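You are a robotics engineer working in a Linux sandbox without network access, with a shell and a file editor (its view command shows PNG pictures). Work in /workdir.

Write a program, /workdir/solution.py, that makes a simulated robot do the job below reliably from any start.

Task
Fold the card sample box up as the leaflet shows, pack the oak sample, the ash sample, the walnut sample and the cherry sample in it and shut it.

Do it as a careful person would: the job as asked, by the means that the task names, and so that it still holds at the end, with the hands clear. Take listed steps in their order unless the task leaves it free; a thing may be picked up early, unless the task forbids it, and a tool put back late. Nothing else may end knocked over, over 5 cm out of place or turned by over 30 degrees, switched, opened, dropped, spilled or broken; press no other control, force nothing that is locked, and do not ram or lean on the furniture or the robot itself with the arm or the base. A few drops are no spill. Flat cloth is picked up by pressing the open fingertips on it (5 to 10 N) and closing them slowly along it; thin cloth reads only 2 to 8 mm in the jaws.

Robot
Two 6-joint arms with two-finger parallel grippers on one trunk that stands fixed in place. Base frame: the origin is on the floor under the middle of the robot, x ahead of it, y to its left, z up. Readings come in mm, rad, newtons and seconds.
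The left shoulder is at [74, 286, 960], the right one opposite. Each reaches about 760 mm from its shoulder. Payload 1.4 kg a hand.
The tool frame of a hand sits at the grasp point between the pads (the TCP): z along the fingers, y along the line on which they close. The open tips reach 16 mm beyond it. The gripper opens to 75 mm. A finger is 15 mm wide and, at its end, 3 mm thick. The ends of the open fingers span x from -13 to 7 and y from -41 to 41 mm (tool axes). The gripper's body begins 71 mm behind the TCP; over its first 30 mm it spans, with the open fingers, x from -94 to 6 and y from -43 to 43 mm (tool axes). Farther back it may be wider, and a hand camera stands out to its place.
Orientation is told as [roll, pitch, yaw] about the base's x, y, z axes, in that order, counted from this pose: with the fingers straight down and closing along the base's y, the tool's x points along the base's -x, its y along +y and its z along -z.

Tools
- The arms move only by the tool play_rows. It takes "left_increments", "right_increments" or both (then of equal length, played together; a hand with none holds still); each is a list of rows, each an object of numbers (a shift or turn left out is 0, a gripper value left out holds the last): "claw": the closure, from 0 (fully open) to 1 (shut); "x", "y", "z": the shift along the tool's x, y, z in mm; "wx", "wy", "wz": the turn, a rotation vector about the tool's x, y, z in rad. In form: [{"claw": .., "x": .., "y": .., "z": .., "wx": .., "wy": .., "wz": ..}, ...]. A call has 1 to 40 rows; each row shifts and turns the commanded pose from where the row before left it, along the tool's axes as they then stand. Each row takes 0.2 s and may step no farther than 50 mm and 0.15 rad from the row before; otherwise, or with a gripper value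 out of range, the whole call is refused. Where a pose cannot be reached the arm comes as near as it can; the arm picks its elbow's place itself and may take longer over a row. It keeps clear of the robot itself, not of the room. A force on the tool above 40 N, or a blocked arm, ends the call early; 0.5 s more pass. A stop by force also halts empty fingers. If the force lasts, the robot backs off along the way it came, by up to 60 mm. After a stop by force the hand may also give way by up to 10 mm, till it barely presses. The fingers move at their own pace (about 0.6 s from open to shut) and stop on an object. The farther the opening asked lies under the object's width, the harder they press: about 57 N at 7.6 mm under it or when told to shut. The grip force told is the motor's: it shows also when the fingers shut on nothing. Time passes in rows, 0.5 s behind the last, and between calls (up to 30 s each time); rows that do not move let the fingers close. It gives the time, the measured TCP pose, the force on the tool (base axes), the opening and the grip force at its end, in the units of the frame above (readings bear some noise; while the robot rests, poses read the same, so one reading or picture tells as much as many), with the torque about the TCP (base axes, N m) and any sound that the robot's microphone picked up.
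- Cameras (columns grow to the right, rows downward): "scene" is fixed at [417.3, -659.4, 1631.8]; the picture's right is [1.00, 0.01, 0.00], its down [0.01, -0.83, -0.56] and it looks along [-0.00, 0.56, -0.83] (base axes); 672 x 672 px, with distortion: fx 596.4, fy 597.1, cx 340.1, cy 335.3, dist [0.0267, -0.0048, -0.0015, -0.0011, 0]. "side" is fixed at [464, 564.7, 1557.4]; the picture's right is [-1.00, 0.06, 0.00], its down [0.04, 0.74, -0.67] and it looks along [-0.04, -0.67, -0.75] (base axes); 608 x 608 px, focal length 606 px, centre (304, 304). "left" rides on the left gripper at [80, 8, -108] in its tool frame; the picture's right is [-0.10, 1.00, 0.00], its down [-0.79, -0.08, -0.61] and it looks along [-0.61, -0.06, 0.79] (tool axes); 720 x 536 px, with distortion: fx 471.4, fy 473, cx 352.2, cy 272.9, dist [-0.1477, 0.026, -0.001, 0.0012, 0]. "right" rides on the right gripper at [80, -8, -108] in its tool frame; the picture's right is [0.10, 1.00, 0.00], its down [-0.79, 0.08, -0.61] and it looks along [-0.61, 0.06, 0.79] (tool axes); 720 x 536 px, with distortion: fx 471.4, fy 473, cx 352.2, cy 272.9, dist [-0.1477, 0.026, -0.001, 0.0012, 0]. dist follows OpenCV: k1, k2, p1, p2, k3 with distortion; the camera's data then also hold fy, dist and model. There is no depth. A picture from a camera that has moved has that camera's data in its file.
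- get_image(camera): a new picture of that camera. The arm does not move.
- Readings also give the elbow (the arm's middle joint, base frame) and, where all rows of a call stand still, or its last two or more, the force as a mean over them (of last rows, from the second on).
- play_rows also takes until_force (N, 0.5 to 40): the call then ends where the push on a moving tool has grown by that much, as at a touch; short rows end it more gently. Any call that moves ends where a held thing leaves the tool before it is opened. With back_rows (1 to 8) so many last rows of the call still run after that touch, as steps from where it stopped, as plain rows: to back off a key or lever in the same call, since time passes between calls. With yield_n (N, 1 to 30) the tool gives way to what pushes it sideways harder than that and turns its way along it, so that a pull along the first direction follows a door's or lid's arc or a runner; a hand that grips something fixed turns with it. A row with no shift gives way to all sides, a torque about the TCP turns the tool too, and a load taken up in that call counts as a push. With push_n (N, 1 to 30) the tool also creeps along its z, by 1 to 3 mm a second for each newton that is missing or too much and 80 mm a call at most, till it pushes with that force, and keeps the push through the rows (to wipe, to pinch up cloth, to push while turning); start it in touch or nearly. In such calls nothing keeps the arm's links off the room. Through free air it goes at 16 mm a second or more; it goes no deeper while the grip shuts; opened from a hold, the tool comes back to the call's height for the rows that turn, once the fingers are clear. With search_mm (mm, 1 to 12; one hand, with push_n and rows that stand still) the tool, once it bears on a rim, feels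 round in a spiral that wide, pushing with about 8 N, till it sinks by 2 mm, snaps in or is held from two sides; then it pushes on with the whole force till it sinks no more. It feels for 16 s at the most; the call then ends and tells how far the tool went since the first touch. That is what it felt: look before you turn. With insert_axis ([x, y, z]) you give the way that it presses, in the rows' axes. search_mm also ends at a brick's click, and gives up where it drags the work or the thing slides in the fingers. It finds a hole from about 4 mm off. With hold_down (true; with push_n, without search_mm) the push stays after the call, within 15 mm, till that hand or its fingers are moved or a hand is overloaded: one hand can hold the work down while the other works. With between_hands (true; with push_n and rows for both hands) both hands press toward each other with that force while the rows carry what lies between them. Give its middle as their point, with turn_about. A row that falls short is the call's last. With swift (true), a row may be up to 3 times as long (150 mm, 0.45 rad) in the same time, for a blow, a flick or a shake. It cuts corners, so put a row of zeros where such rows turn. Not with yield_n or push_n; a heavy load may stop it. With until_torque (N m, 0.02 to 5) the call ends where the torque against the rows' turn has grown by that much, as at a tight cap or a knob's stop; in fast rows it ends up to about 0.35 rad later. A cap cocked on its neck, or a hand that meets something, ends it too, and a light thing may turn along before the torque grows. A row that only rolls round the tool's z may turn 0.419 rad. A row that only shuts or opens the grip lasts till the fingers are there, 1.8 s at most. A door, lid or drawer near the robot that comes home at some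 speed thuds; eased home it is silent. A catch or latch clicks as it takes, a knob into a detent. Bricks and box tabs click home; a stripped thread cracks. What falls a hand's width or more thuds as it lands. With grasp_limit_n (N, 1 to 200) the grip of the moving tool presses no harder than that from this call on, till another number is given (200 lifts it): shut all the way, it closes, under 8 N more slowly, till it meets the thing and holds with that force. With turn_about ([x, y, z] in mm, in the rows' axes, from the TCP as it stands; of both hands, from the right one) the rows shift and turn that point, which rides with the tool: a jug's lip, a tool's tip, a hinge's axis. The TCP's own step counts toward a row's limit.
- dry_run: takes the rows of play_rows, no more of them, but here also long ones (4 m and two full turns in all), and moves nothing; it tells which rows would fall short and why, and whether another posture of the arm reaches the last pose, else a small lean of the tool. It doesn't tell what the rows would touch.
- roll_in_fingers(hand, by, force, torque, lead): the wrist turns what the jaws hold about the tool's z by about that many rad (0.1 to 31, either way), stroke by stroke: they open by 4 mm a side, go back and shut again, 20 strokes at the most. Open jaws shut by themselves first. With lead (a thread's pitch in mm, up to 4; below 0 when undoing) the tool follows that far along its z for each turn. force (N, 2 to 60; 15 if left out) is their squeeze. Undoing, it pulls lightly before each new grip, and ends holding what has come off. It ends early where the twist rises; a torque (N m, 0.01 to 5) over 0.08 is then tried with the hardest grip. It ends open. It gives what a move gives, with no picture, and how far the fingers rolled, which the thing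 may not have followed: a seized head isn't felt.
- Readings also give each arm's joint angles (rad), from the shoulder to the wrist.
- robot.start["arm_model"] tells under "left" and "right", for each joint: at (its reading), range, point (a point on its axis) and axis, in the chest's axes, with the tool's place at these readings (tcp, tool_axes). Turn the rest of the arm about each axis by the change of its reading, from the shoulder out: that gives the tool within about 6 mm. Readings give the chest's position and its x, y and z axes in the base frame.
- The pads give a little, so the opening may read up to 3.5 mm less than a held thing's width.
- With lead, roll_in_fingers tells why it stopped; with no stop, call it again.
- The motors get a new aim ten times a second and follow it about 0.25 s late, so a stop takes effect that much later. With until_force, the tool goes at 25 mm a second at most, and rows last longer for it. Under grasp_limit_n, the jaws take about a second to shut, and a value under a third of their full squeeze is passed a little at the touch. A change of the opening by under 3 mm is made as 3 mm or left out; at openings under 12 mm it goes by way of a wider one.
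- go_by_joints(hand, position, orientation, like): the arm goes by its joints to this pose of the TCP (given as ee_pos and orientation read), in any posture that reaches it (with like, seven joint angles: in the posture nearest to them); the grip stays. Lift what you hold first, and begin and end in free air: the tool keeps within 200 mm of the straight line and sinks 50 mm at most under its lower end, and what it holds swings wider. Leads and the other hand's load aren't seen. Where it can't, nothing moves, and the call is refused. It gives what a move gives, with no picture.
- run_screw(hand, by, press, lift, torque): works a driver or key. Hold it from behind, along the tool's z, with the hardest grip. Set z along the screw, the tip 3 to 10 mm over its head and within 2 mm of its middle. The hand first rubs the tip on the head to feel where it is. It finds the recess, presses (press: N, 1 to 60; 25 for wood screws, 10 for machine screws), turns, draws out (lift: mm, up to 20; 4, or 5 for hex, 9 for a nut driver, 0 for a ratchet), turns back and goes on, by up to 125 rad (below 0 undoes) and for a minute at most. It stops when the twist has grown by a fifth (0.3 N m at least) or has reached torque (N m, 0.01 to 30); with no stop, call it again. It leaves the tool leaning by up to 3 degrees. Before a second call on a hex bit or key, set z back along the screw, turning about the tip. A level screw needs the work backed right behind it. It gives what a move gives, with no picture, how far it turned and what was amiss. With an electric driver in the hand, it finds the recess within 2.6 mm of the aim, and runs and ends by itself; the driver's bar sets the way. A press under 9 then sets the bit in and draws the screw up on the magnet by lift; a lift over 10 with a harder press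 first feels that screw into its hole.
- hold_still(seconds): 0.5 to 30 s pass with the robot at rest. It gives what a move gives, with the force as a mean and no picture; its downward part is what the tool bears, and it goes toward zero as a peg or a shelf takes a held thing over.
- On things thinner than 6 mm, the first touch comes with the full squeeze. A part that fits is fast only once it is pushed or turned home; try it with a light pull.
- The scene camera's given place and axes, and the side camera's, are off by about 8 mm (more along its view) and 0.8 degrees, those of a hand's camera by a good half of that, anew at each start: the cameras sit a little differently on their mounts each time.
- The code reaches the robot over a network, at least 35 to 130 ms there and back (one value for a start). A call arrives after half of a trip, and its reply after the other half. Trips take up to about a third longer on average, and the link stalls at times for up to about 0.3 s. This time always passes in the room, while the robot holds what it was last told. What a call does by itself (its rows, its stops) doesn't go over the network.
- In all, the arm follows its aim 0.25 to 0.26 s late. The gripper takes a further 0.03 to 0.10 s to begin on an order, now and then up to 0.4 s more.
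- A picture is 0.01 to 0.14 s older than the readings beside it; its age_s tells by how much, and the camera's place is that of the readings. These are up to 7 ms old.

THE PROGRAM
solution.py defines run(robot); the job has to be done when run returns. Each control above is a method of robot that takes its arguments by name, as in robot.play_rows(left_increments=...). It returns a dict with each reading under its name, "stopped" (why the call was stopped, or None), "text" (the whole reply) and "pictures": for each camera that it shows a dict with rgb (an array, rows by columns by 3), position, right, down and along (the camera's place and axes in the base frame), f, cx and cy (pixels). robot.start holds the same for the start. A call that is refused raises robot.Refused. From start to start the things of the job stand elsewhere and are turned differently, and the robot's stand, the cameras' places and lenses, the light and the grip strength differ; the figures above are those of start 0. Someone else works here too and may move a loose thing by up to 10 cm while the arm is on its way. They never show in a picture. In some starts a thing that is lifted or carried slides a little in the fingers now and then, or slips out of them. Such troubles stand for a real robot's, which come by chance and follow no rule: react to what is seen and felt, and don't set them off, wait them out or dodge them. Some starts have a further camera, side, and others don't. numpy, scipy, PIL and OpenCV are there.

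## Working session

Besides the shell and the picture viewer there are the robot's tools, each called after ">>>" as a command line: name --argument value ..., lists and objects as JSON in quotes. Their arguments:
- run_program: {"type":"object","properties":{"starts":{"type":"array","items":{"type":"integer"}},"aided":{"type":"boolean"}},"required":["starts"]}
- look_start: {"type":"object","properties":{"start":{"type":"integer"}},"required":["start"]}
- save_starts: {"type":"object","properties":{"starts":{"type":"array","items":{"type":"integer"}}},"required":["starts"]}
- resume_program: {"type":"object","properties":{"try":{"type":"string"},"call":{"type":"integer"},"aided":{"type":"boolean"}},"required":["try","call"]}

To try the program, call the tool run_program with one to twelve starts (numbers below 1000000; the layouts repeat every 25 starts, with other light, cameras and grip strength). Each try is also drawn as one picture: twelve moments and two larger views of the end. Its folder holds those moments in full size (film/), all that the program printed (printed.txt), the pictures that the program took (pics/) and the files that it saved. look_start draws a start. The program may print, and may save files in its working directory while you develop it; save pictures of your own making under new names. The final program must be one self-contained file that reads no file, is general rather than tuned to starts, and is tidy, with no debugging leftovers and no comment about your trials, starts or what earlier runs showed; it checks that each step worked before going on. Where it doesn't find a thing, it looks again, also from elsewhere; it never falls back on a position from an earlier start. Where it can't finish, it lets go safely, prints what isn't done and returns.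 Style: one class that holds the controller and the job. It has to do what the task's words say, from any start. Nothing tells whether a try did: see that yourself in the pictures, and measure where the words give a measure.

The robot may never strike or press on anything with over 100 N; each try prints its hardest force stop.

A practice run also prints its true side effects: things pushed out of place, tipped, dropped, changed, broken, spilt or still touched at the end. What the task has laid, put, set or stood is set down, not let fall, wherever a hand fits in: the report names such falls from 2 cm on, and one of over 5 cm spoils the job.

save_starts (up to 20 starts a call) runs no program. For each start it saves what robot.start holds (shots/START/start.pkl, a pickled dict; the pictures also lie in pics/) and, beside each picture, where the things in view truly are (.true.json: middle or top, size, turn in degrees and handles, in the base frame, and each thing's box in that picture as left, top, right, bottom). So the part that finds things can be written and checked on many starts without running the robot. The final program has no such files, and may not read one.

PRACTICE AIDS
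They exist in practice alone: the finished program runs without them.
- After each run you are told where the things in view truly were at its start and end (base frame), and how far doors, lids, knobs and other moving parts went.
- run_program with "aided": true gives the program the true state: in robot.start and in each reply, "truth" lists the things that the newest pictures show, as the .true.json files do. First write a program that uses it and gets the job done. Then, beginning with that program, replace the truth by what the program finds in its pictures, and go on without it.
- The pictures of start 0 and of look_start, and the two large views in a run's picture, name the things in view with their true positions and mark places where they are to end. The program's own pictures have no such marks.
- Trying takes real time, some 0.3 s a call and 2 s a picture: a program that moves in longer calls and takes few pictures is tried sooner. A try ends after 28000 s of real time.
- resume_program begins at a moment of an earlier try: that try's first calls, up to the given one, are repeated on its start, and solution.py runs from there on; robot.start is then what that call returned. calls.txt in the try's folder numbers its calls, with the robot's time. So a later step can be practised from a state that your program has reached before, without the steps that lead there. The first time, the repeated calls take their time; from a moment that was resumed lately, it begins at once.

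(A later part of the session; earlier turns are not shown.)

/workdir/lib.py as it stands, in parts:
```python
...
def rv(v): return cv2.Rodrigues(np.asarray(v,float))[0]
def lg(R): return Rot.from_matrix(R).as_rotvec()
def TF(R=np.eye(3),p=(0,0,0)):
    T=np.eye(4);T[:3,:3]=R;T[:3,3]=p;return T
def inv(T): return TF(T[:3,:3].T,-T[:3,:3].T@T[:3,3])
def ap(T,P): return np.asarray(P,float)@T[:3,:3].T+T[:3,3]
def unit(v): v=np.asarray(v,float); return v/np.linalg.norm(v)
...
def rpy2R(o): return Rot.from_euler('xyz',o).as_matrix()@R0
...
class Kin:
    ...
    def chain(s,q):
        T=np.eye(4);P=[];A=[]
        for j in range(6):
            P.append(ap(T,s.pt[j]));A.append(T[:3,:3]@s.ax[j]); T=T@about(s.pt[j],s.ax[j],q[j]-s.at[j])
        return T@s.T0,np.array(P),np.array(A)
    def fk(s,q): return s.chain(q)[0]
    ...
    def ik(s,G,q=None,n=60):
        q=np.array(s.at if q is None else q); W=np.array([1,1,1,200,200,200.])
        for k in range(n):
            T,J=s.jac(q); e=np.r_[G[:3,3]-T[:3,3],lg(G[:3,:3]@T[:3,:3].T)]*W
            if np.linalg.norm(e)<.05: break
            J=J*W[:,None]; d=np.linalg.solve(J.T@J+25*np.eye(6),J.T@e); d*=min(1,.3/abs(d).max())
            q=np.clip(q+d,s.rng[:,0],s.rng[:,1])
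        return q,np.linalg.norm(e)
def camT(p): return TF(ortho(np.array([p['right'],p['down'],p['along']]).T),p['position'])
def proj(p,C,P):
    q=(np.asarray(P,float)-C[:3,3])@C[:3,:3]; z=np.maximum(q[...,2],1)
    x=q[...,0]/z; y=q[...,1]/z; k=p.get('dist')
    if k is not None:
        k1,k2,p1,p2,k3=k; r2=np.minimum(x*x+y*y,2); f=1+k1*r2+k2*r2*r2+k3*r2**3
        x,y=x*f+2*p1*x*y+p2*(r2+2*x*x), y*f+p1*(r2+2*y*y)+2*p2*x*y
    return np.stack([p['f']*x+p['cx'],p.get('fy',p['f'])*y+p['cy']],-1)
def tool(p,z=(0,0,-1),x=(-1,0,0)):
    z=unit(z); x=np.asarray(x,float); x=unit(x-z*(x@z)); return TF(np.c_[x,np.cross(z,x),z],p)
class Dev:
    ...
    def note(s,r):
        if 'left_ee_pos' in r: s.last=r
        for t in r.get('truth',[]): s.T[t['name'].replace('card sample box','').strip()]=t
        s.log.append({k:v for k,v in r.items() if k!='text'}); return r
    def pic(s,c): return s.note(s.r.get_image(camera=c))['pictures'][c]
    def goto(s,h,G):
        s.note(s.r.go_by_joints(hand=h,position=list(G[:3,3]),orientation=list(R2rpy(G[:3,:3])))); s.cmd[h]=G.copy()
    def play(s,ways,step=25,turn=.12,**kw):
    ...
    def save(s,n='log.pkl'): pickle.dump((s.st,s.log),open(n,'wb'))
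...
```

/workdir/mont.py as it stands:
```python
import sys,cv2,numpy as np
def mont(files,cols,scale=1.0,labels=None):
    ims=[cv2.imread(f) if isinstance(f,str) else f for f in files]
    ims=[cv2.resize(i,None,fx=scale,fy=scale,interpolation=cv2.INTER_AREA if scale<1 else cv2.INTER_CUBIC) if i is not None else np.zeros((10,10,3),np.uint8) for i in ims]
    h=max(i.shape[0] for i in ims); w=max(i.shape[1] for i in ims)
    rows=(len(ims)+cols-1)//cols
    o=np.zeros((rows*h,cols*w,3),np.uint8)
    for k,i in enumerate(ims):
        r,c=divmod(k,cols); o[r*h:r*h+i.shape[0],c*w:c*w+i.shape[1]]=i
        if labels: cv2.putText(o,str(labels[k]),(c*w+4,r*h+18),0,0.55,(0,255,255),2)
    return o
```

View /workdir/v/a.png

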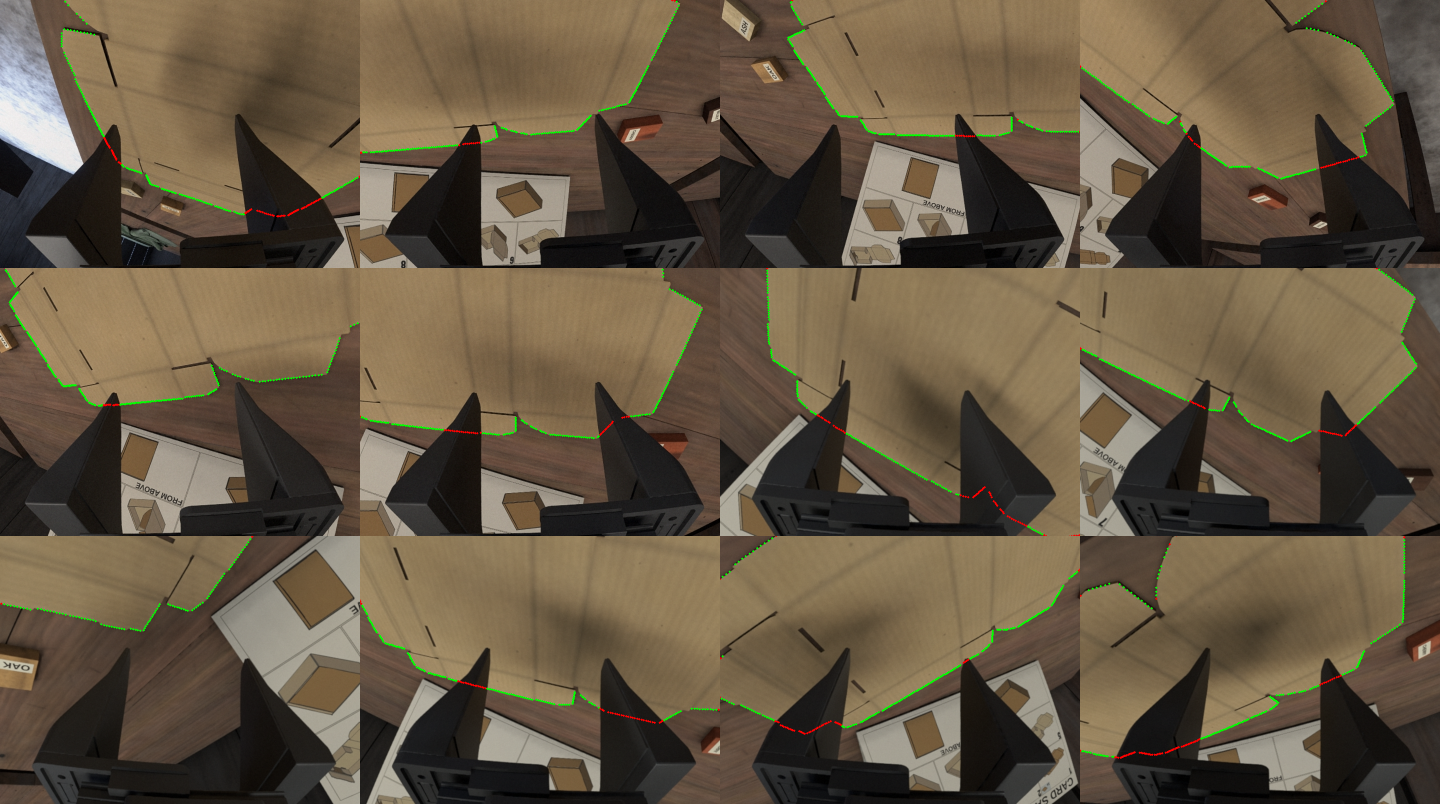

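```bash
cd /workdir; cat > cal1.py <<'E'
from lib import *
from scipy.optimize import least_squares
np.set_printoptions(precision=2)
out=pickle.load(open('v/cal.pkl','rb'))
def grav(K,q):
    T,P,A=K.chain(q); cs=[(P[1]+P[2])/2,(P[2]+P[3])/2,(P[3]+P[4])/2,P[4],ap(T,[-40,0,-100])]; m=[1.2,.9,.45,.4,.7]
    return np.array([sum(m[k]*np.cross(cs[k]-P[j],[0,0,-9.81e-3])@A[j] for k in range(max(j-1,0),5)) for j in range(6)])
for i,(st,D) in out.items():
  for h in ['left','right']:
    K=Kin(st,h); d=[x for x in D if x[0]==h and x[6]>110]
    print(i,h,len(d),'fk err',np.std([K.fk(x[1])[:3,3]-x[2][:3,3] for x in d],0),np.mean([K.fk(x[1])[:3,3]-x[2][:3,3] for x in d],0))
    G=[grav(K,x[1]) for x in d]
    for mode in [0,1,2,3]:
        def err(x):
            E=[]
            for (hh,q,Tm,C,Ct,cov,n),g in zip(d,G):
                dq=x[:6]+(mode>=1)*x[12:18]*g+(mode>=3)*x[18:24]*np.tanh(g/.03)
                Cp=K.fk(q+dq)@inv(K.fk(q))@C@TF(rv(x[9:12]),x[6:9])
                if mode>=2: Cp=TF(rv(x[27:30]),x[24:27])@Cp
                e=inv(Cp)@Ct; E.append(np.r_[e[:3,3],lg(e[:3,:3])])
            return np.array(E)
        Ls=[np.linalg.cholesky(np.linalg.inv(x[5]+np.diag([.3]*3+[.002]*3)**2)).T for x in d]
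        f=lambda x:np.r_[np.concatenate([L@e for L,e in zip(Ls,err(x))]),x[:6]/.04,x[6:9]/4,x[9:12]/.01,x[12:18]/.01,x[18:24]/.02,x[24:27]/2,x[27:30]/.003]
        s=least_squares(f,np.zeros(30),loss='soft_l1'); x=s.x; E=err(x)
        print('  m',mode,'cost %.0f'%s.cost,'dq',np.degrees(x[:6]),'cam',x[6:9],np.degrees(x[9:12]),'k',np.degrees(x[12:18]),'b',np.degrees(x[18:24]),'rms',E[:,:3].std(0),np.degrees(E[:,3:].std(0)))
E
python3 cal1.py
```

```text
1 left 35 fk err [0.23 0.28 0.3 ] [ 0.14 -0.16 -0.08]
  m 0 cost 164 dq [ 0.03  1.15 -1.09  1.1   0.55 -2.16] cam [-2.92  2.42 -1.18] [ 0.11 -0.02  0.3 ] k [0. 0. 0. 0. 0. 0.] b [0. 0. 0. 0. 0. 0.] rms [1.34 2.17 1.02] [0.37 0.14 0.27]
  m 1 cost 133 dq [ 0.04  1.31 -2.49  1.13  0.57 -2.2 ] cam [-3.01  1.51 -0.31] [ 0.06 -0.05  0.24] k [-0.   -0.03  0.25  0.43  0.74  0.09] b [0. 0. 0. 0. 0. 0.] rms [1.3  2.05 1.01] [0.33 0.14 0.23]
  m 2 cost 117 dq [ 0.07  0.57 -1.11  1.15  0.35 -2.06] cam [-2.77  1.24 -0.47] [ 0.04 -0.08  0.23] k [0.   0.01 0.09 0.52 1.05 0.09] b [-0.  0.  0.  0. -0. -0.] rms [1.1  1.91 0.99] [0.33 0.13 0.22]
  m 3 cost 114 dq [ 0.1   0.38 -0.9   1.15  0.36 -2.02] cam [-2.73  1.07 -0.35] [ 0.03 -0.06  0.23] k [0.   0.01 0.1  0.37 0.96 0.  ] b [ 0.    0.09 -0.21  0.1   0.01  0.2 ] rms [1.12 1.89 0.97] [0.33 0.12 0.2 ]
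1 right 31 fk err [0.29 0.36 0.31] [ 0.3  -0.32 -0.06]
  m 0 cost 346 dq [ 0.36 -1.82  4.13 -4.73  0.2   3.54] cam [-1.09 -0.27 -2.25] [-0.76 -0.27  0.04] k [0. 0. 0. 0. 0. 0.] b [0. 0. 0. 0. 0. 0.] rms [2.63 2.71 1.89] [0.23 0.38 0.31]
  m 1 cost 246 dq [ 0.21 -5.04  2.25 -4.5   0.    3.45] cam [-0.09 -1.73  0.73] [-0.77 -0.41 -0.07] k [-0.    0.25  0.41 -0.01  0.45  0.25] b [0. 0. 0. 0. 0. 0.] rms [2.62 1.98 1.28] [0.2  0.41 0.25]
  m 2 cost 92 dq [-0.28 -0.98 -0.2  -3.65 -0.68  3.14] cam [-0.39 -1.76  1.95] [-0.69 -0.39 -0.05] k [-0.    0.12  0.21  0.51  0.4   0.16] b [-0. -0.  0. -0.  0. -0.] rms [0.81 0.71 1.09] [0.15 0.19 0.11]
  m 3 cost 83 dq [-0.28 -0.8   0.11 -3.71 -0.64  3.15] cam [-0.5  -1.93  2.06] [-0.69 -0.36 -0.03] k [-0.    0.12  0.17  0.18  0.23  0.  ] b [ 0.   -0.19  0.03  0.18  0.02  0.36] rms [0.85 0.67 1.13] [0.14 0.19 0.09]
12 left 35 fk err [0.3  0.27 0.26] [-0.18 -0.06 -0.06]
  m 0 cost 148 dq [-0.57  0.72 -0.48  0.72 -0.65 -0.68] cam [ 0.2  -4.71 -4.01] [ 0.22 -0.08 -0.01] k [0. 0. 0. 0. 0. 0.] b [0. 0. 0. 0. 0. 0.] rms [0.85 1.17 0.72] [0.22 0.19 0.16]
  m 1 cost 103 dq [-0.58  0.35 -2.61  0.68 -0.68 -0.71] cam [ 0.18 -5.25 -3.22] [ 0.2  -0.04 -0.03] k [-0.    0.02  0.43  0.26  0.56  0.11] b [0. 0. 0. 0. 0. 0.] rms [0.96 1.03 0.63] [0.13 0.16 0.12]
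  m 2 cost 72 dq [-0.37  0.22 -1.18  0.43 -1.11 -0.45] cam [ 0.75 -5.48 -3.17] [ 0.18 -0.06 -0.09] k [-0.    0.03  0.21  0.45  0.77  0.1 ] b [-0. -0. -0. -0.  0.  0.] rms [0.9  0.79 0.52] [0.13 0.13 0.1 ]
  m 3 cost 69 dq [-0.36  0.13 -0.96 -0.63 -1.08 -0.42] cam [ 0.73 -5.52 -3.15] [ 0.17 -0.07 -0.1 ] k [ 0.    0.03  0.21  0.38  0.35 -0.  ] b [ 0.    0.03 -0.23  1.09  0.08  0.18] rms [0.9  0.77 0.52] [0.12 0.13 0.1 ]
12 right 33 fk err [0.26 0.29 0.32] [-0.17 -0.09 -0.05]
  m 0 cost 319 dq [ 0.59 -1.26  3.19 -4.51  0.45 -0.71] cam [ -6.77  -2.56 -14.08] [-0.02 -0.24 -0.02] k [0. 0. 0. 0. 0. 0.] b [0. 0. 0. 0. 0. 0.] rms [3.81 1.82 1.67] [0.23 0.29 0.2 ]
  m 1 cost 260 dq [ 0.74 -3.73  2.87 -4.2   0.6  -0.53] cam [ -5.92  -2.13 -12.36] [ 0.06 -0.16  0.03] k [-0.    0.22  0.06 -0.03  1.    0.11] b [0. 0. 0. 0. 0. 0.] rms [3.43 1.75 1.34] [0.32 0.35 0.23]
  m 2 cost 80 dq [ 0.17 -0.2  -0.73 -3.09  0.22 -1.13] cam [-4.84 -3.11 -7.03] [ 0.2  -0.37 -0.15] k [-0.    0.05  0.16  0.63  0.73  0.01] b [-0. -0. -0. -0. -0. -0.] rms [1.28 0.56 0.69] [0.1  0.19 0.1 ]
  m 3 cost 79 dq [ 0.15 -0.1  -0.52 -3.13  0.23 -1.15] cam [-4.91 -3.15 -7.13] [ 0.21 -0.38 -0.14] k [ 0.    0.05  0.14  0.57  0.29 -0.  ] b [-0.   -0.02 -0.13  0.04  0.08  0.05] rms [1.24 0.56 0.71] [0.11 0.19 0.1 ]
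```

```bash
cd /workdir; cat >> lib.py <<'E'
def grav(K,q):
    T,P,A=K.chain(q); cs=[(P[1]+P[2])/2,(P[2]+P[3])/2,(P[3]+P[4])/2,P[4],ap(T,[-40,0,-100])]; m=[1.2,.9,.45,.4,.7]
    return np.array([sum(m[k]*np.cross(cs[k]-P[j],[0,0,-9.81e-3])@A[j] for k in range(max(j-1,0),5)) for j in range(6)])
def trueT(K,x,q): return TF(rv(x[27:30]),x[24:27])@K.fk(q+x[:6]+x[12:18]*grav(K,q))
E
cat > cal2.py <<'E'
from lib import *
from scipy.optimize import least_squares
np.set_printoptions(precision=2)
out=pickle.load(open('v/cal.pkl','rb')); X={}
for i,(st,D) in out.items():
  for h in ['left','right']:
    K=Kin(st,h); d=[x for x in D if x[0]==h and x[6]>110]
    def err(x):
        E=[]
        for (hh,q,Tm,C,Ct,cov,n) in d:
            e=inv(trueT(K,x,q)@inv(K.fk(q))@C@TF(rv(x[9:12]),x[6:9]))@Ct; E.append(np.r_[e[:3,3],lg(e[:3,:3])])
        return np.array(E)
    Ls=[np.linalg.cholesky(np.linalg.inv(x[5]+np.diag([.3]*3+[.002]*3)**2)).T for x in d]
    f=lambda x:np.r_[np.concatenate([L@e for L,e in zip(Ls,err(x))]),x[:6]/.04,x[6:9]/4,x[9:12]/.01,x[12:18]/.01,x[18:24]/.02,x[24:27]/10,x[27:30]/.01]
    s=least_squares(f,np.zeros(30),loss='soft_l1'); x=s.x; E=err(x); X[i,h]=x
    b=TF(rv(x[27:30]),x[24:27])
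    print(i,h,'cost %.0f'%s.cost,'dq',np.degrees(x[:6]),'cam',x[6:9],np.degrees(x[9:12]),'k',np.degrees(x[12:18]),'base',ap(b,K.pt[0])-K.pt[0],np.degrees(x[27:30]),'rms',E[:,:3].std(0),np.degrees(E[:,3:].std(0)))
    print(inv(d[0][2])@d[0][3])
pickle.dump(X,open('v/calx.pkl','wb'))
E
python3 cal2.py
cat > solution.py <<'E'
import sys; sys.path.insert(0,'/workdir')
from lib import *
def run(robot):
    d=Dev(robot); d.note(robot.start)
    d.goto('left',tool([300,250,1050])); d.goto('right',tool([300,-300,1000]))
    z=unit([.4,1,-.25]); p=np.array([430,-10,850])
    first=True
    for roll in [0,.8,1.57,2.2,-.8,-1.57]:
        G=tool(p,z,[0,0,-1])@TF(rv([0,0,roll]))
        for flip in [0,np.pi]:
            G2=G@TF(rv([0,0,flip]))
            if d.kin['right'].ik(G2)[1]<.1:
                try: d.goto('right',G2)
                except robot.Refused as e: print(roll,flip,e); continue
                if first: d.goto('left',tool([440,75,975],[0,-.25,-1],[-.6,-1,0])) if False else d.goto('left',tool([470,70,990],[.25,-.1,-1],[-1,-.9,0])); first=False
                print('ok',roll,flip)
                d.pic('left'); d.pic('scene')
                d.play({'right':[(None,1)]}); d.pic('left'); d.play({'right':[(None,0)]})
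    d.save()
E
```

```text
1 left cost 111 dq [ 0.06  0.62 -0.86  1.24  0.28 -2.  ] cam [-2.78  1.36 -0.56] [ 0.05 -0.08  0.23] k [-0.    0.01  0.03  0.53  1.12  0.07] base [ 3.2   0.13 -2.24] [ 0.15 -0.46 -0.12] rms [1.12 1.9  0.99] [0.34 0.13 0.22]
[[  -0.1    -0.79   -0.61   80.03]
 [   1.     -0.08   -0.06    7.88]
 [  -0.     -0.61    0.79 -107.95]
 [   0.      0.      0.      1.  ]]
1 right cost 81 dq [-0.22 -1.06 -0.21 -3.6  -0.8   3.22] cam [-0.41 -1.66  1.9 ] [-0.67 -0.38 -0.05] k [0.   0.12 0.23 0.48 0.46 0.13] base [-9.15 -3.31  0.67] [-0.53 -0.98  0.05] rms [0.78 0.7  1.11] [0.15 0.18 0.1 ]
[[   0.1    -0.79   -0.61   79.56]
 [   1.      0.08    0.06   -7.4 ]
 [   0.     -0.61    0.79 -108.72]
 [   0.      0.      0.      1.  ]]
12 left cost 63 dq [-0.36  0.07 -0.86  0.49 -1.2  -0.43] cam [ 0.75 -5.38 -3.22] [ 0.18 -0.06 -0.1 ] k [-0.    0.04  0.14  0.47  0.77  0.08] base [3.01 1.47 0.09] [ 0.39 -0.45 -0.08] rms [0.92 0.82 0.52] [0.13 0.13 0.09]
[[  -0.1    -0.79   -0.61   79.81]
 [   1.     -0.08   -0.06    8.15]
 [   0.     -0.61    0.79 -108.38]
 [   0.      0.      0.      1.  ]]
12 right cost 77 dq [ 0.14 -0.2  -0.74 -3.08  0.22 -1.15] cam [-4.86 -3.09 -7.07] [ 0.2  -0.37 -0.14] k [0.   0.04 0.16 0.63 0.69 0.01] base [-13.27   0.21  -0.07] [ 0.03 -0.54 -0.06] rms [1.28 0.55 0.7 ] [0.1  0.19 0.1 ]
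[[   0.1    -0.79   -0.61   79.92]
 [   1.      0.08    0.06   -8.39]
 [   0.     -0.61    0.79 -108.61]
 [   0.      0.      0.      1.  ]]
```

>>> run_program --starts '[1]'

```text
start 1: the program crashed; ended at 0 s after 1 calls; force stops 0; side effects: none; picture: runs/005_start1/film.png
truly, at the start (base frame, mm): card sample box middle [467.0, 1.0, 741.0], turned -1.0 degrees; oak sample middle [578.0, -382.0, 748.0], turned 118.0 degrees; card sample box inside top [467.0, 3.0, 743.0], turned -1.0 degrees; ash sample middle [425.0, -283.0, 748.0], turned -22.0 degrees; walnut sample middle [309.0, 160.0, 748.0], turned -68.0 degrees; cherry sample middle [510.0, 429.0, 748.0], turned 1.0 degrees; card sample box left back ear middle [352.0, 102.0, 741.0], turned to 0.0 degrees (shut 90.0, open 0.0); card sample box left side middle [351.0, 2.0, 741.0], turned to 0.0 degrees (shut 90.0, open 0.0); card sample box left lid wing middle [363.0, 201.0, 741.0], turned to 0.0 degrees (shut 90.0, open 0.0); card sample box back wall middle [467.0, 102.0, 741.0], turned to -0.0 degrees (shut 90.0, open 0.0); card sample box left front ear middle [350.0, -101.0, 741.0], turned to -0.0 degrees (shut 90.0, open 0.0); card sample box lid middle [468.0, 197.0, 741.0], turned to 0.0 degrees (shut 90.0, open 0.0); card sample box wall top middle [465.0, -127.0, 741.0], turned to -0.0 degrees (shut 90.0, open 0.0); card sample box inner wall middle [465.0, -154.0, 741.0], turned to 0.0 degrees (shut 90.0, open 0.0); card sample box front wall middle [466.0, -100.0, 741.0], turned to -0.0 degrees (shut 90.0, open 0.0); card sample box lid flap middle [469.0, 288.0, 741.0], turned to 0.0 degrees (shut 90.0, open 0.0)
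truly, at the end (base frame, mm): card sample box middle [467.0, 1.0, 741.0], turned -1.0 degrees; oak sample middle [578.0, -382.0, 748.0], turned 118.0 degrees; card sample box inside top [467.0, 3.0, 743.0], turned -1.0 degrees; ash sample middle [425.0, -283.0, 748.0], turned -22.0 degrees; walnut sample middle [309.0, 160.0, 748.0], turned -68.0 degrees; cherry sample middle [510.0, 429.0, 748.0], turned 1.0 degrees; card sample box left back ear middle [352.0, 102.0, 741.0], turned to 0.0 degrees (shut 90.0, open 0.0); card sample box left side middle [351.0, 2.0, 741.0], turned to 0.0 degrees (shut 90.0, open 0.0); card sample box left lid wing middle [363.0, 201.0, 741.0], turned to 0.0 degrees (shut 90.0, open 0.0); card sample box back wall middle [467.0, 102.0, 741.0], turned to -0.0 degrees (shut 90.0, open 0.0); card sample box left front ear middle [350.0, -101.0, 741.0], turned to -0.0 degrees (shut 90.0, open 0.0); card sample box lid middle [468.0, 197.0, 741.0], turned to 0.0 degrees (shut 90.0, open 0.0); card sample box wall top middle [465.0, -127.0, 741.0], turned to -0.0 degrees (shut 90.0, open 0.0); card sample box inner wall middle [465.0, -154.0, 741.0], turned to 0.0 degrees (shut 90.0, open 0.0); card sample box front wall middle [466.0, -100.0, 741.0], turned to -0.0 degrees (shut 90.0, open 0.0); card sample box lid flap middle [469.0, 288.0, 741.0], turned to 0.0 degrees (shut 90.0, open 0.0)
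truly, parts that move: card sample box left back ear turns from 90 (shut) to 0 (open) degrees: 0 at the start, 0 to 0 on the way, 0 at the end; card sample box left side turns from 90 (shut) to 0 (open) degrees: 0 at the start, 0 to 0 on the way, 0 at the end; card sample box left lid wing turns from 90 (shut) to 0 (open) degrees: 0 at the start, 0 to 0 on the way, 0 at the end; card sample box back wall turns from 90 (shut) to 0 (open) degrees: -0 at the start, -0 to -0 on the way, -0 at the end; card sample box left front ear turns from 90 (shut) to 0 (open) degrees: -0 at the start, -0 to -0 on the way, -0 at the end; card sample box lid turns from 90 (shut) to 0 (open) degrees: 0 at the start, 0 to 0 on the way, 0 at the end; card sample box wall top turns from 90 (shut) to 0 (open) degrees: -0 at the start, -0 to -0 on the way, -0 at the end; card sample box inner wall turns from 90 (shut) to 0 (open) degrees: 0 at the start, 0 to 0 on the way, 0 at the end
Traceback (most recent call last):
  File "solution.py", line 5, in run
    d.goto('left',tool([300,250,1050])); d.goto('right',tool([300,-300,1000]))
    ~~~~~~^^^^^^^^^^^^^^^^^^^^^^^^^^^^^
  File "/workdir/lib.py", line 66, in goto
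    s.note(s.r.go_by_joints(hand=h,position=list(G[:3,3]),orientation=list(R2rpy(G[:3,:3])))); s.cmd[h]=G.copy()
           ~~~~~~~~~~~~~~~~^^^^^^^^^^^^^^^^^^^^^^^^^^^^^^^^^^^^^^^^^^^^^^^^^^^^^^^^^^^^^^^^^
Refused: it found no way there; nothing moved
```

```bash
cd /workdir; cat > solution.py <<'E'
import sys; sys.path.insert(0,'/workdir')
from lib import *
def run(robot):
    d=Dev(robot); d.note(robot.start)
    d.goto('left',tool([300,250,980])); d.goto('right',tool([300,-300,980]))
    z=unit([.4,1,-.25]); p=np.array([430,-10,830])
    first=True
    for roll in [0,.8,1.57,2.2,-.8,-1.57]:
        G=tool(p,z,[0,0,-1])@TF(rv([0,0,roll]))
        for flip in [0,np.pi]:
            G2=G@TF(rv([0,0,flip]))
            if d.kin['right'].ik(G2)[1]<.1 and ap(G2,[90,0,-108])[2]>790 and ap(G2,[-94,0,-71])[2]>750:
                try:
                    d.goto('right',G2)
                    if first: d.goto('left',tool([455,75,935],[0,-.1,-1],[-.3,-1,0])@TF(rv([0,0,0]))); first=False
                except robot.Refused as e: print(roll,flip,e); continue
                print('ok',roll,flip)
                d.pic('left'); d.pic('scene')
                d.play({'right':[(None,1)]}); d.pic('left'); d.play({'right':[(None,0)]})
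    d.save()
E
python3 -c "
from lib import *
st=pickle.load(open('shots/1/start.pkl','rb'));K=Kin(st,'left');R=Kin(st,'right')
for G in [tool([455,75,935],[0,-.1,-1],[-.3,-1,0]),tool([490,10,935],[0,-.1,-1],[-1,0,0]),tool([450,-40,935],[0,-.1,-1],[-.2,1,0])]: print(K.ik(G))
z=unit([.4,1,-.25]); p=np.array([430,-10,830])
for roll in np.arange(0,6.2,.785): print(round(roll,2),R.ik(tool(p,z,[0,0,-1])@TF(rv([0,0,roll]))))
"
```

```text
(array([0.4, 0.7, 1.1, 1.3, 1.5, 1.7]), np.float64(0.0011811007386786925))
(array([0.5, 1.2, 0.2, 1.5, 1.5, 0.5]), np.float64(37.13696675811945))
(array([ 0.7,  1.1,  0.3,  1.4,  1.5, -0.6]), np.float64(52.04198266972598))
0.0 (array([ 0.4,  0.7,  2.3, -1.1,  0.8, -0.2]), np.float64(0.00010588003778601682))
0.78 (array([ 0.4,  0.7,  2.2, -1.1,  0.8,  0.5]), np.float64(0.024261682951085873))
1.57 (array([ 0.3,  0.9,  2.2, -1.1,  0.7,  1.3]), np.float64(0.043853960548997185))
2.36 (array([ 0.3,  1. ,  2.2, -1.3,  0.8,  2.1]), np.float64(9.585640662419214))
3.14 (array([ 0.4,  1.1,  2.3, -1.4,  0.8,  2.1]), np.float64(173.29429963894484))
3.92 (array([ 0.4,  1.2,  2.3, -1.5,  0.8,  2.1]), np.float64(333.7602376859836))
4.71 (array([ 0.5,  0.8,  2.5, -1.4,  0.9, -1.7]), np.float64(0.0007842169077056597))
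5.5 (array([ 0.5,  0.7,  2.4, -1.3,  0.9, -1. ]), np.float64(7.295065344760082e-05))
```

>>> run_program --starts '[1]' --aided true

```text
start 1: the program ran to its end; ended at 37 s after 51 calls; force stops 1, the hardest at 47 N; side effects: none; picture: runs/006_start1/film.png
truly, at the start (base frame, mm): card sample box middle [467.0, 1.0, 741.0], turned -1.0 degrees; oak sample middle [578.0, -382.0, 748.0], turned 118.0 degrees; card sample box inside top [467.0, 3.0, 743.0], turned -1.0 degrees; ash sample middle [425.0, -283.0, 748.0], turned -22.0 degrees; walnut sample middle [309.0, 160.0, 748.0], turned -68.0 degrees; cherry sample middle [510.0, 429.0, 748.0], turned 1.0 degrees; card sample box left back ear middle [352.0, 102.0, 741.0], turned to 0.0 degrees (shut 90.0, open 0.0); card sample box left side middle [351.0, 2.0, 741.0], turned to 0.0 degrees (shut 90.0, open 0.0); card sample box left lid wing middle [363.0, 201.0, 741.0], turned to 0.0 degrees (shut 90.0, open 0.0); card sample box back wall middle [467.0, 102.0, 741.0], turned to -0.0 degrees (shut 90.0, open 0.0); card sample box left front ear middle [350.0, -101.0, 741.0], turned to -0.0 degrees (shut 90.0, open 0.0); card sample box lid middle [468.0, 197.0, 741.0], turned to 0.0 degrees (shut 90.0, open 0.0); card sample box wall top middle [465.0, -127.0, 741.0], turned to -0.0 degrees (shut 90.0, open 0.0); card sample box inner wall middle [465.0, -154.0, 741.0], turned to 0.0 degrees (shut 90.0, open 0.0); card sample box front wall middle [466.0, -100.0, 741.0], turned to -0.0 degrees (shut 90.0, open 0.0); card sample box lid flap middle [469.0, 288.0, 741.0], turned to 0.0 degrees (shut 90.0, open 0.0)
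truly, at the end (base frame, mm): card sample box middle [481.0, 16.0, 742.0], turned -1.0 degrees; oak sample middle [578.0, -382.0, 748.0], turned 118.0 degrees; card sample box inside top [481.0, 18.0, 743.0], turned -1.0 degrees; ash sample middle [425.0, -283.0, 748.0], turned -22.0 degrees; walnut sample middle [309.0, 160.0, 748.0], turned -68.0 degrees; cherry sample middle [510.0, 429.0, 748.0], turned 1.0 degrees; card sample box left side middle [366.0, 19.0, 742.0], turned to 0.0 degrees (shut 90.0, open 0.0); card sample box left front ear middle [364.0, -84.0, 742.0], turned to 0.0 degrees (shut 90.0, open 0.0); card sample box front wall middle [479.0, -84.0, 742.0], turned to -0.1 degrees (shut 90.0, open 0.0); card sample box wall top middle [479.0, -112.0, 742.0], turned to 0.0 degrees (shut 90.0, open 0.0); card sample box inner wall middle [478.0, -139.0, 742.0], turned to 0.1 degrees (shut 90.0, open 0.0); card sample box left back ear middle [368.0, 119.0, 742.0], turned to 0.0 degrees (shut 90.0, open 0.0); card sample box back wall middle [483.0, 117.0, 742.0], turned to 0.0 degrees (shut 90.0, open 0.0); card sample box right side middle [597.0, 14.0, 742.0], turned to 0.0 degrees (shut 90.0, open 0.0); card sample box right front ear middle [595.0, -88.0, 742.0], turned to 0.0 degrees (shut 90.0, open 0.0); card sample box lid middle [485.0, 213.0, 741.0], turned to 0.0 degrees (shut 90.0, open 0.0)
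truly, parts that move: card sample box left back ear turns from 90 (shut) to 0 (open) degrees: 0 at the start, 0 to 0 on the way, 0 at the end; card sample box left side turns from 90 (shut) to 0 (open) degrees: 0 at the start, 0 to 0 on the way, 0 at the end; card sample box left lid wing turns from 90 (shut) to 0 (open) degrees: 0 at the start, 0 to 0 on the way, 0 at the end; card sample box back wall turns from 90 (shut) to 0 (open) degrees: -0 at the start, -0 to -0 on the way, 0 at the end; card sample box left front ear turns from 90 (shut) to 0 (open) degrees: -0 at the start, -0 to -0 on the way, 0 at the end; card sample box lid turns from 90 (shut) to 0 (open) degrees: 0 at the start, 0 to 0 on the way, 0 at the end; card sample box wall top turns from 90 (shut) to 0 (open) degrees: -0 at the start, -0 to -0 on the way, 0 at the end; card sample box inner wall turns from 90 (shut) to 0 (open) degrees: 0 at the start, 0 to 0.1 on the way, 0.1 at the end
ok 0.8 0
ok 1.57 0
ok 1.57 3.141592653589793
ok 2.2 0
ok 2.2 3.141592653589793
ok -0.8 0
ok -1.57 0
ok -1.57 3.141592653589793
```

```bash
cd /workdir; cat > last.py <<'E'
import glob,os,sys
from mont import *
def lastrun(): return sorted(glob.glob('/workdir/runs/*'),key=os.path.getmtime)[-1]
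if __name__=='__main__':
    cam=sys.argv[1]; cols=int(sys.argv[2]); sc=float(sys.argv[3])
    f=[x for x in sorted(glob.glob(lastrun()+'/pics/*.png')) if any(c in os.path.basename(x) for c in cam.split(',')) and not os.path.basename(x).startswith('000')]
    if len(sys.argv)>4: f=eval('f['+sys.argv[4]+']')
    cv2.imwrite('/workdir/v/a.png',mont(f,cols,sc,[os.path.basename(x)[:-4] for x in f]))
E
python3 last.py left 4 0.6
```

```text
(no output)
```

View /workdir/v/a.png

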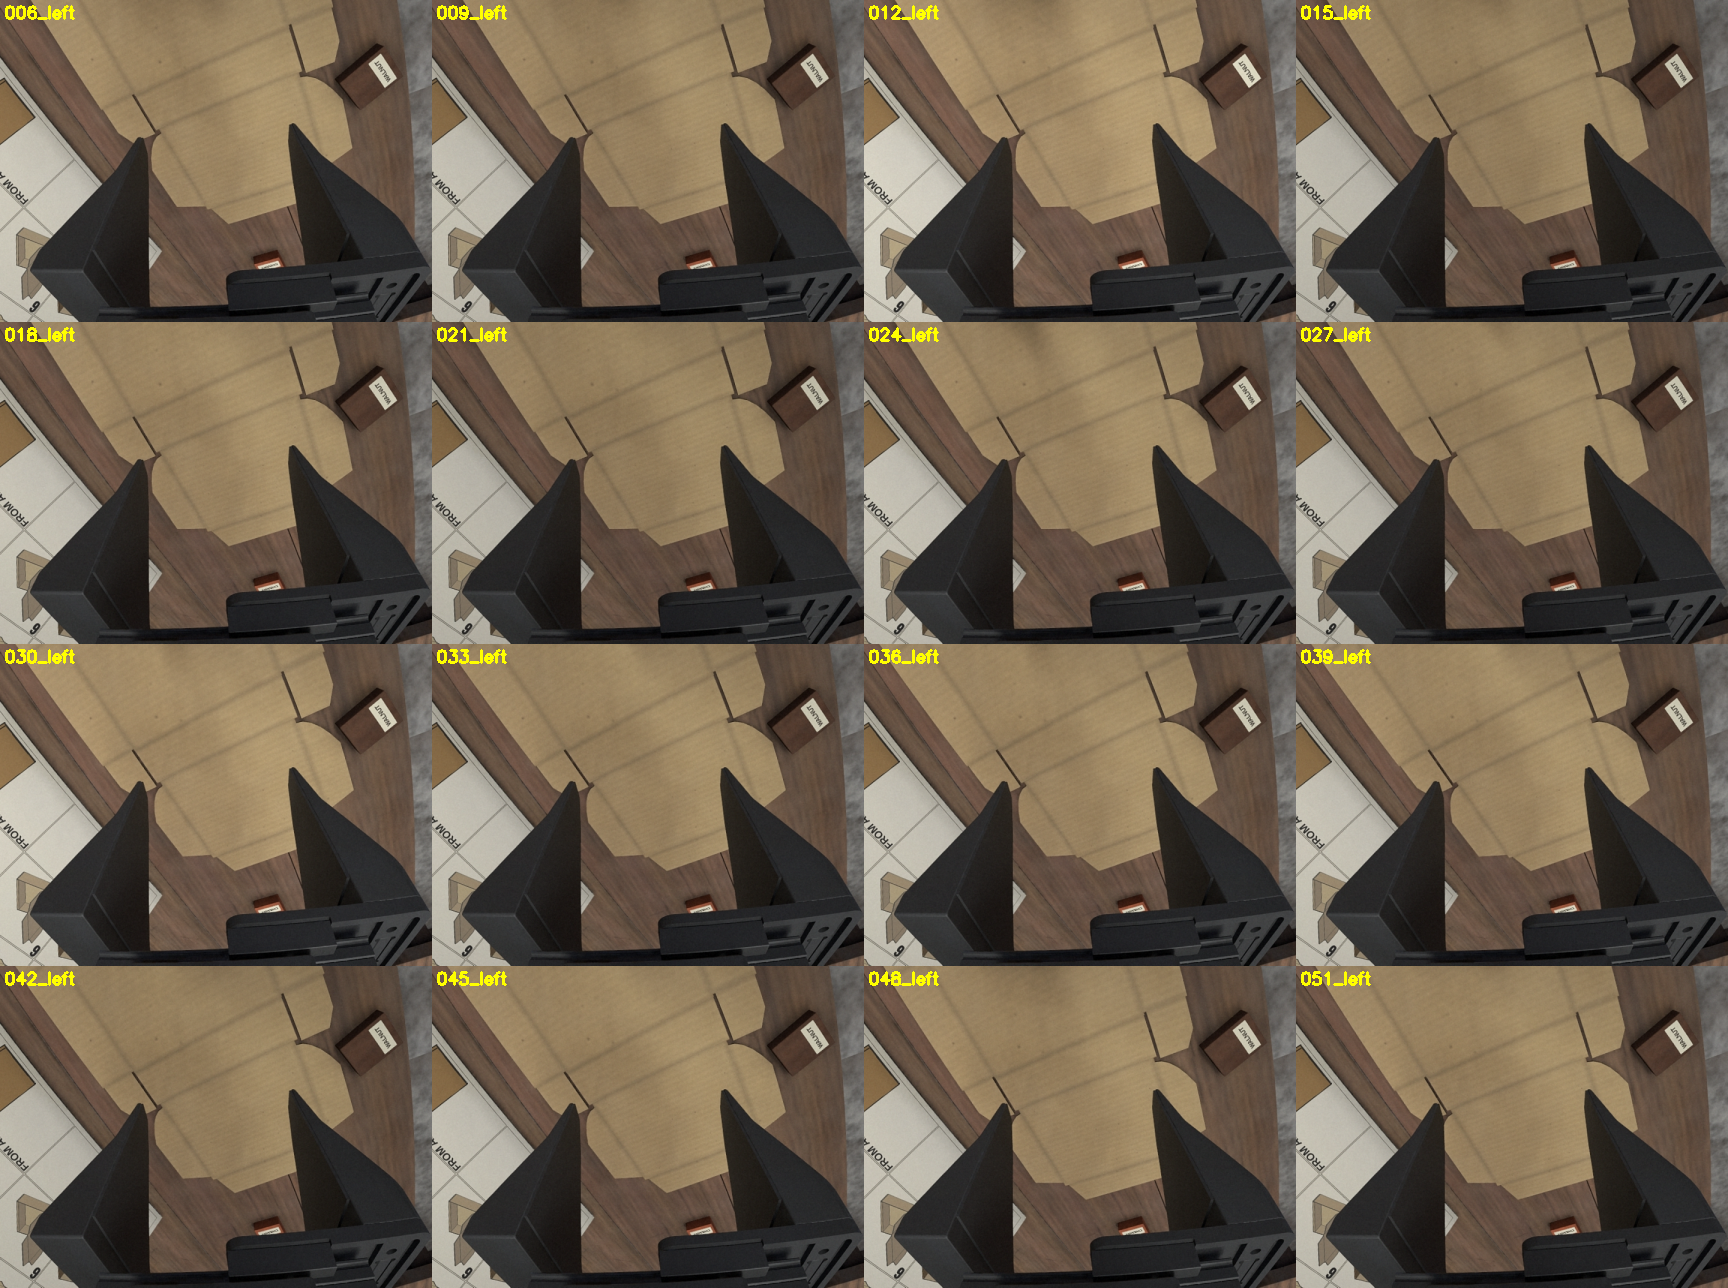

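```bash
cd /workdir; python3 -c "
from last import *
from lib import *
st,log=pickle.load(open(lastrun()+'/log.pkl','rb'))
ims=[]
for r in log[1:]:
    if 'left_ee_pos' in r: last=r
    if r['stopped']: print(r['stopped'],r['clock'])
    if 'scene' in r['pictures']:
        p=r['pictures']['scene']; T=TF(rpy2R(last['right_orientation']),last['right_ee_pos']); c=proj(p,camT(p),ap(T,[-10,0,-70])).astype(int)
        ims.append((255*(p['rgb'][c[1]-75:c[1]+75,c[0]-75:c[0]+75,::-1]/255)**.6).astype(np.uint8))
cv2.imwrite('v/a.png',mont(ims,4,2.6))
"
```

```text
stopped (right hand): the force on the tool passed its limit at 47 N (the readings are from after the stop); the commanded pose is now the measured one 13.3
```

View /workdir/v/a.png

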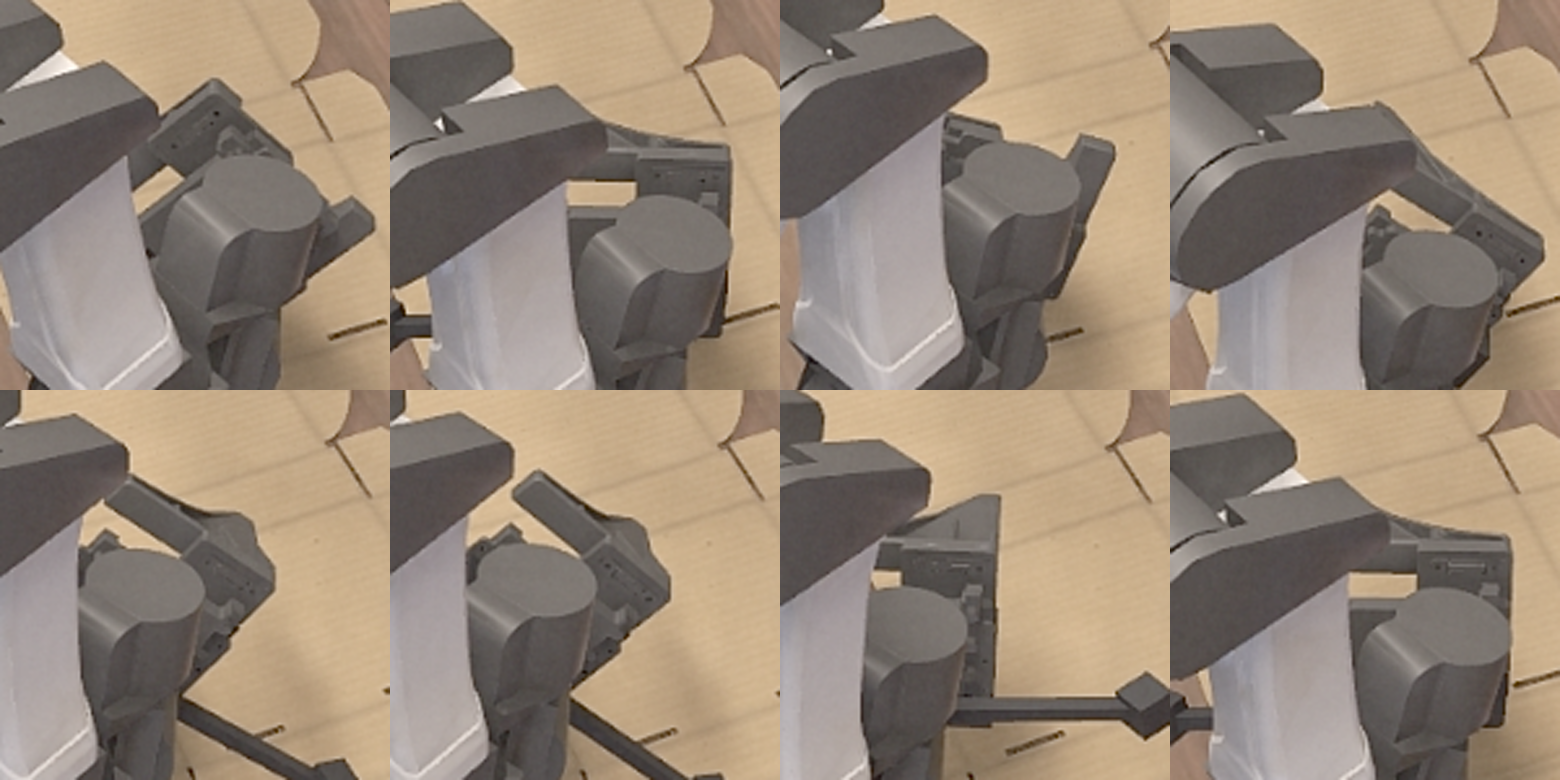

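```bash
cd /workdir; cat > solution.py <<'E'
import sys; sys.path.insert(0,'/workdir')
from lib import *
def run(robot):
    d=Dev(robot); d.note(robot.start)
    d.goto('left',tool([300,250,980])); d.goto('right',tool([300,-300,980]))
    d.goto('right',tool([430,-40,880])); d.play({'right':[tool([430,-40,780])]})
    d.goto('left',tool([430,90,900],[0,-.8,-.6],[0,1,0])); d.play({'left':[tool([430,90,850],[0,-.8,-.6],[0,1,0])]})
    for a in [0,.6,1.3,-.6,-1.3]:
        G=tool([430,-40,780],[0,0,-1],[-np.cos(a),-np.sin(a),0])
        print(d.kin['right'].ik(G))
        d.play({'right':[G]}); d.pic('left'); d.play({'right':[(None,1)]}); d.pic('left'); d.play({'right':[(None,0)]})
    d.save()
E
python3 -c "
from lib import *
st=pickle.load(open('shots/1/start.pkl','rb'));K=Kin(st,'left')
for z in [900,850]: print(K.ik(tool([430,90,z],[0,-.8,-.6],[0,1,0])))"
```

```text
(array([ 0.3,  0.4,  1.8,  0.6,  0.7, -1.1]), np.float64(0.049776563187846644))
(array([ 0.3,  0.5,  1.9,  0.4,  0.7, -1.1]), np.float64(5.934750126055908e-05))
```

>>> run_program --starts '[1]' --aided true

```text
start 1: the program ran to its end; ended at 31 s after 31 calls; force stops 0; side effects: none; picture: runs/007_start1/film.png
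truly, at the start (base frame, mm): card sample box middle [467.0, 1.0, 741.0], turned -1.0 degrees; oak sample middle [578.0, -382.0, 748.0], turned 118.0 degrees; card sample box inside top [467.0, 3.0, 743.0], turned -1.0 degrees; ash sample middle [425.0, -283.0, 748.0], turned -22.0 degrees; walnut sample middle [309.0, 160.0, 748.0], turned -68.0 degrees; cherry sample middle [510.0, 429.0, 748.0], turned 1.0 degrees; card sample box left back ear middle [352.0, 102.0, 741.0], turned to 0.0 degrees (shut 90.0, open 0.0); card sample box left side middle [351.0, 2.0, 741.0], turned to 0.0 degrees (shut 90.0, open 0.0); card sample box left lid wing middle [363.0, 201.0, 741.0], turned to 0.0 degrees (shut 90.0, open 0.0); card sample box back wall middle [467.0, 102.0, 741.0], turned to -0.0 degrees (shut 90.0, open 0.0); card sample box left front ear middle [350.0, -101.0, 741.0], turned to -0.0 degrees (shut 90.0, open 0.0); card sample box lid middle [468.0, 197.0, 741.0], turned to 0.0 degrees (shut 90.0, open 0.0); card sample box wall top middle [465.0, -127.0, 741.0], turned to -0.0 degrees (shut 90.0, open 0.0); card sample box inner wall middle [465.0, -154.0, 741.0], turned to 0.0 degrees (shut 90.0, open 0.0); card sample box front wall middle [466.0, -100.0, 741.0], turned to -0.0 degrees (shut 90.0, open 0.0); card sample box lid flap middle [469.0, 288.0, 741.0], turned to 0.0 degrees (shut 90.0, open 0.0)
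truly, at the end (base frame, mm): card sample box middle [467.0, 1.0, 741.0], turned -1.0 degrees; oak sample middle [578.0, -382.0, 748.0], turned 118.0 degrees; card sample box inside top [467.0, 3.0, 743.0], turned -1.0 degrees; ash sample middle [425.0, -283.0, 748.0], turned -22.0 degrees; walnut sample middle [309.0, 160.0, 748.0], turned -68.0 degrees; cherry sample middle [510.0, 429.0, 748.0], turned 1.0 degrees; card sample box front wall middle [466.0, -100.0, 741.0], turned to -0.0 degrees (shut 90.0, open 0.0); card sample box left side middle [351.0, 2.0, 741.0], turned to 0.0 degrees (shut 90.0, open 0.0); card sample box wall top middle [465.0, -127.0, 741.0], turned to -0.0 degrees (shut 90.0, open 0.0); card sample box left front ear middle [350.0, -101.0, 741.0], turned to -0.0 degrees (shut 90.0, open 0.0); card sample box back wall middle [467.0, 102.0, 741.0], turned to -0.0 degrees (shut 90.0, open 0.0); card sample box inner wall middle [465.0, -154.0, 741.0], turned to 0.0 degrees (shut 90.0, open 0.0); card sample box left back ear middle [352.0, 102.0, 741.0], turned to 0.0 degrees (shut 90.0, open 0.0); card sample box lid middle [468.0, 197.0, 741.0], turned to 0.0 degrees (shut 90.0, open 0.0); card sample box right side middle [582.0, 0.0, 741.0], turned to 0.0 degrees (shut 90.0, open 0.0); card sample box right front ear middle [581.0, -103.0, 741.0], turned to -0.0 degrees (shut 90.0, open 0.0)
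truly, parts that move: card sample box left back ear turns from 90 (shut) to 0 (open) degrees: 0 at the start, 0 to 0 on the way, 0 at the end; card sample box left side turns from 90 (shut) to 0 (open) degrees: 0 at the start, 0 to 0 on the way, 0 at the end; card sample box left lid wing turns from 90 (shut) to 0 (open) degrees: 0 at the start, 0 to 0 on the way, 0 at the end; card sample box back wall turns from 90 (shut) to 0 (open) degrees: -0 at the start, -0 to -0 on the way, -0 at the end; card sample box left front ear turns from 90 (shut) to 0 (open) degrees: -0 at the start, -0 to -0 on the way, -0 at the end; card sample box lid turns from 90 (shut) to 0 (open) degrees: 0 at the start, 0 to 0 on the way, 0 at the end; card sample box wall top turns from 90 (shut) to 0 (open) degrees: -0 at the start, -0 to -0 on the way, -0 at the end; card sample box inner wall turns from 90 (shut) to 0 (open) degrees: 0 at the start, 0 to 0 on the way, 0 at the end
(array([0.6, 1. , 1.1, 1. , 1.6, 0.6]), np.float64(0.007663433938638318))
(array([0.6, 1.1, 1. , 1.1, 1.6, 0. ]), np.float64(0.01360954675595592))
(array([ 0.7,  1. ,  1.1,  1. ,  1.6, -0.6]), np.float64(0.0004029762703342878))
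(array([0.5, 1. , 1.2, 1. , 1.6, 1.1]), np.float64(0.0013280998214526424))
(array([0.5, 0.8, 1.5, 0.8, 1.6, 1.8]), np.float64(0.004408845168701007))
```

```bash
cd /workdir; python3 -c "
from last import *
f=sorted(glob.glob(lastrun()+'/pics/*left.png'))[1:]
ims=[(255*(cv2.imread(x)[::-1,::-1][120:,100:620]/255)**.55).astype(np.uint8) for x in f]
cv2.imwrite('v/a.png',mont([ims[k] for k in [0,2,4,5,8,9]],3,1.2))"
```

```text
(no output)
```

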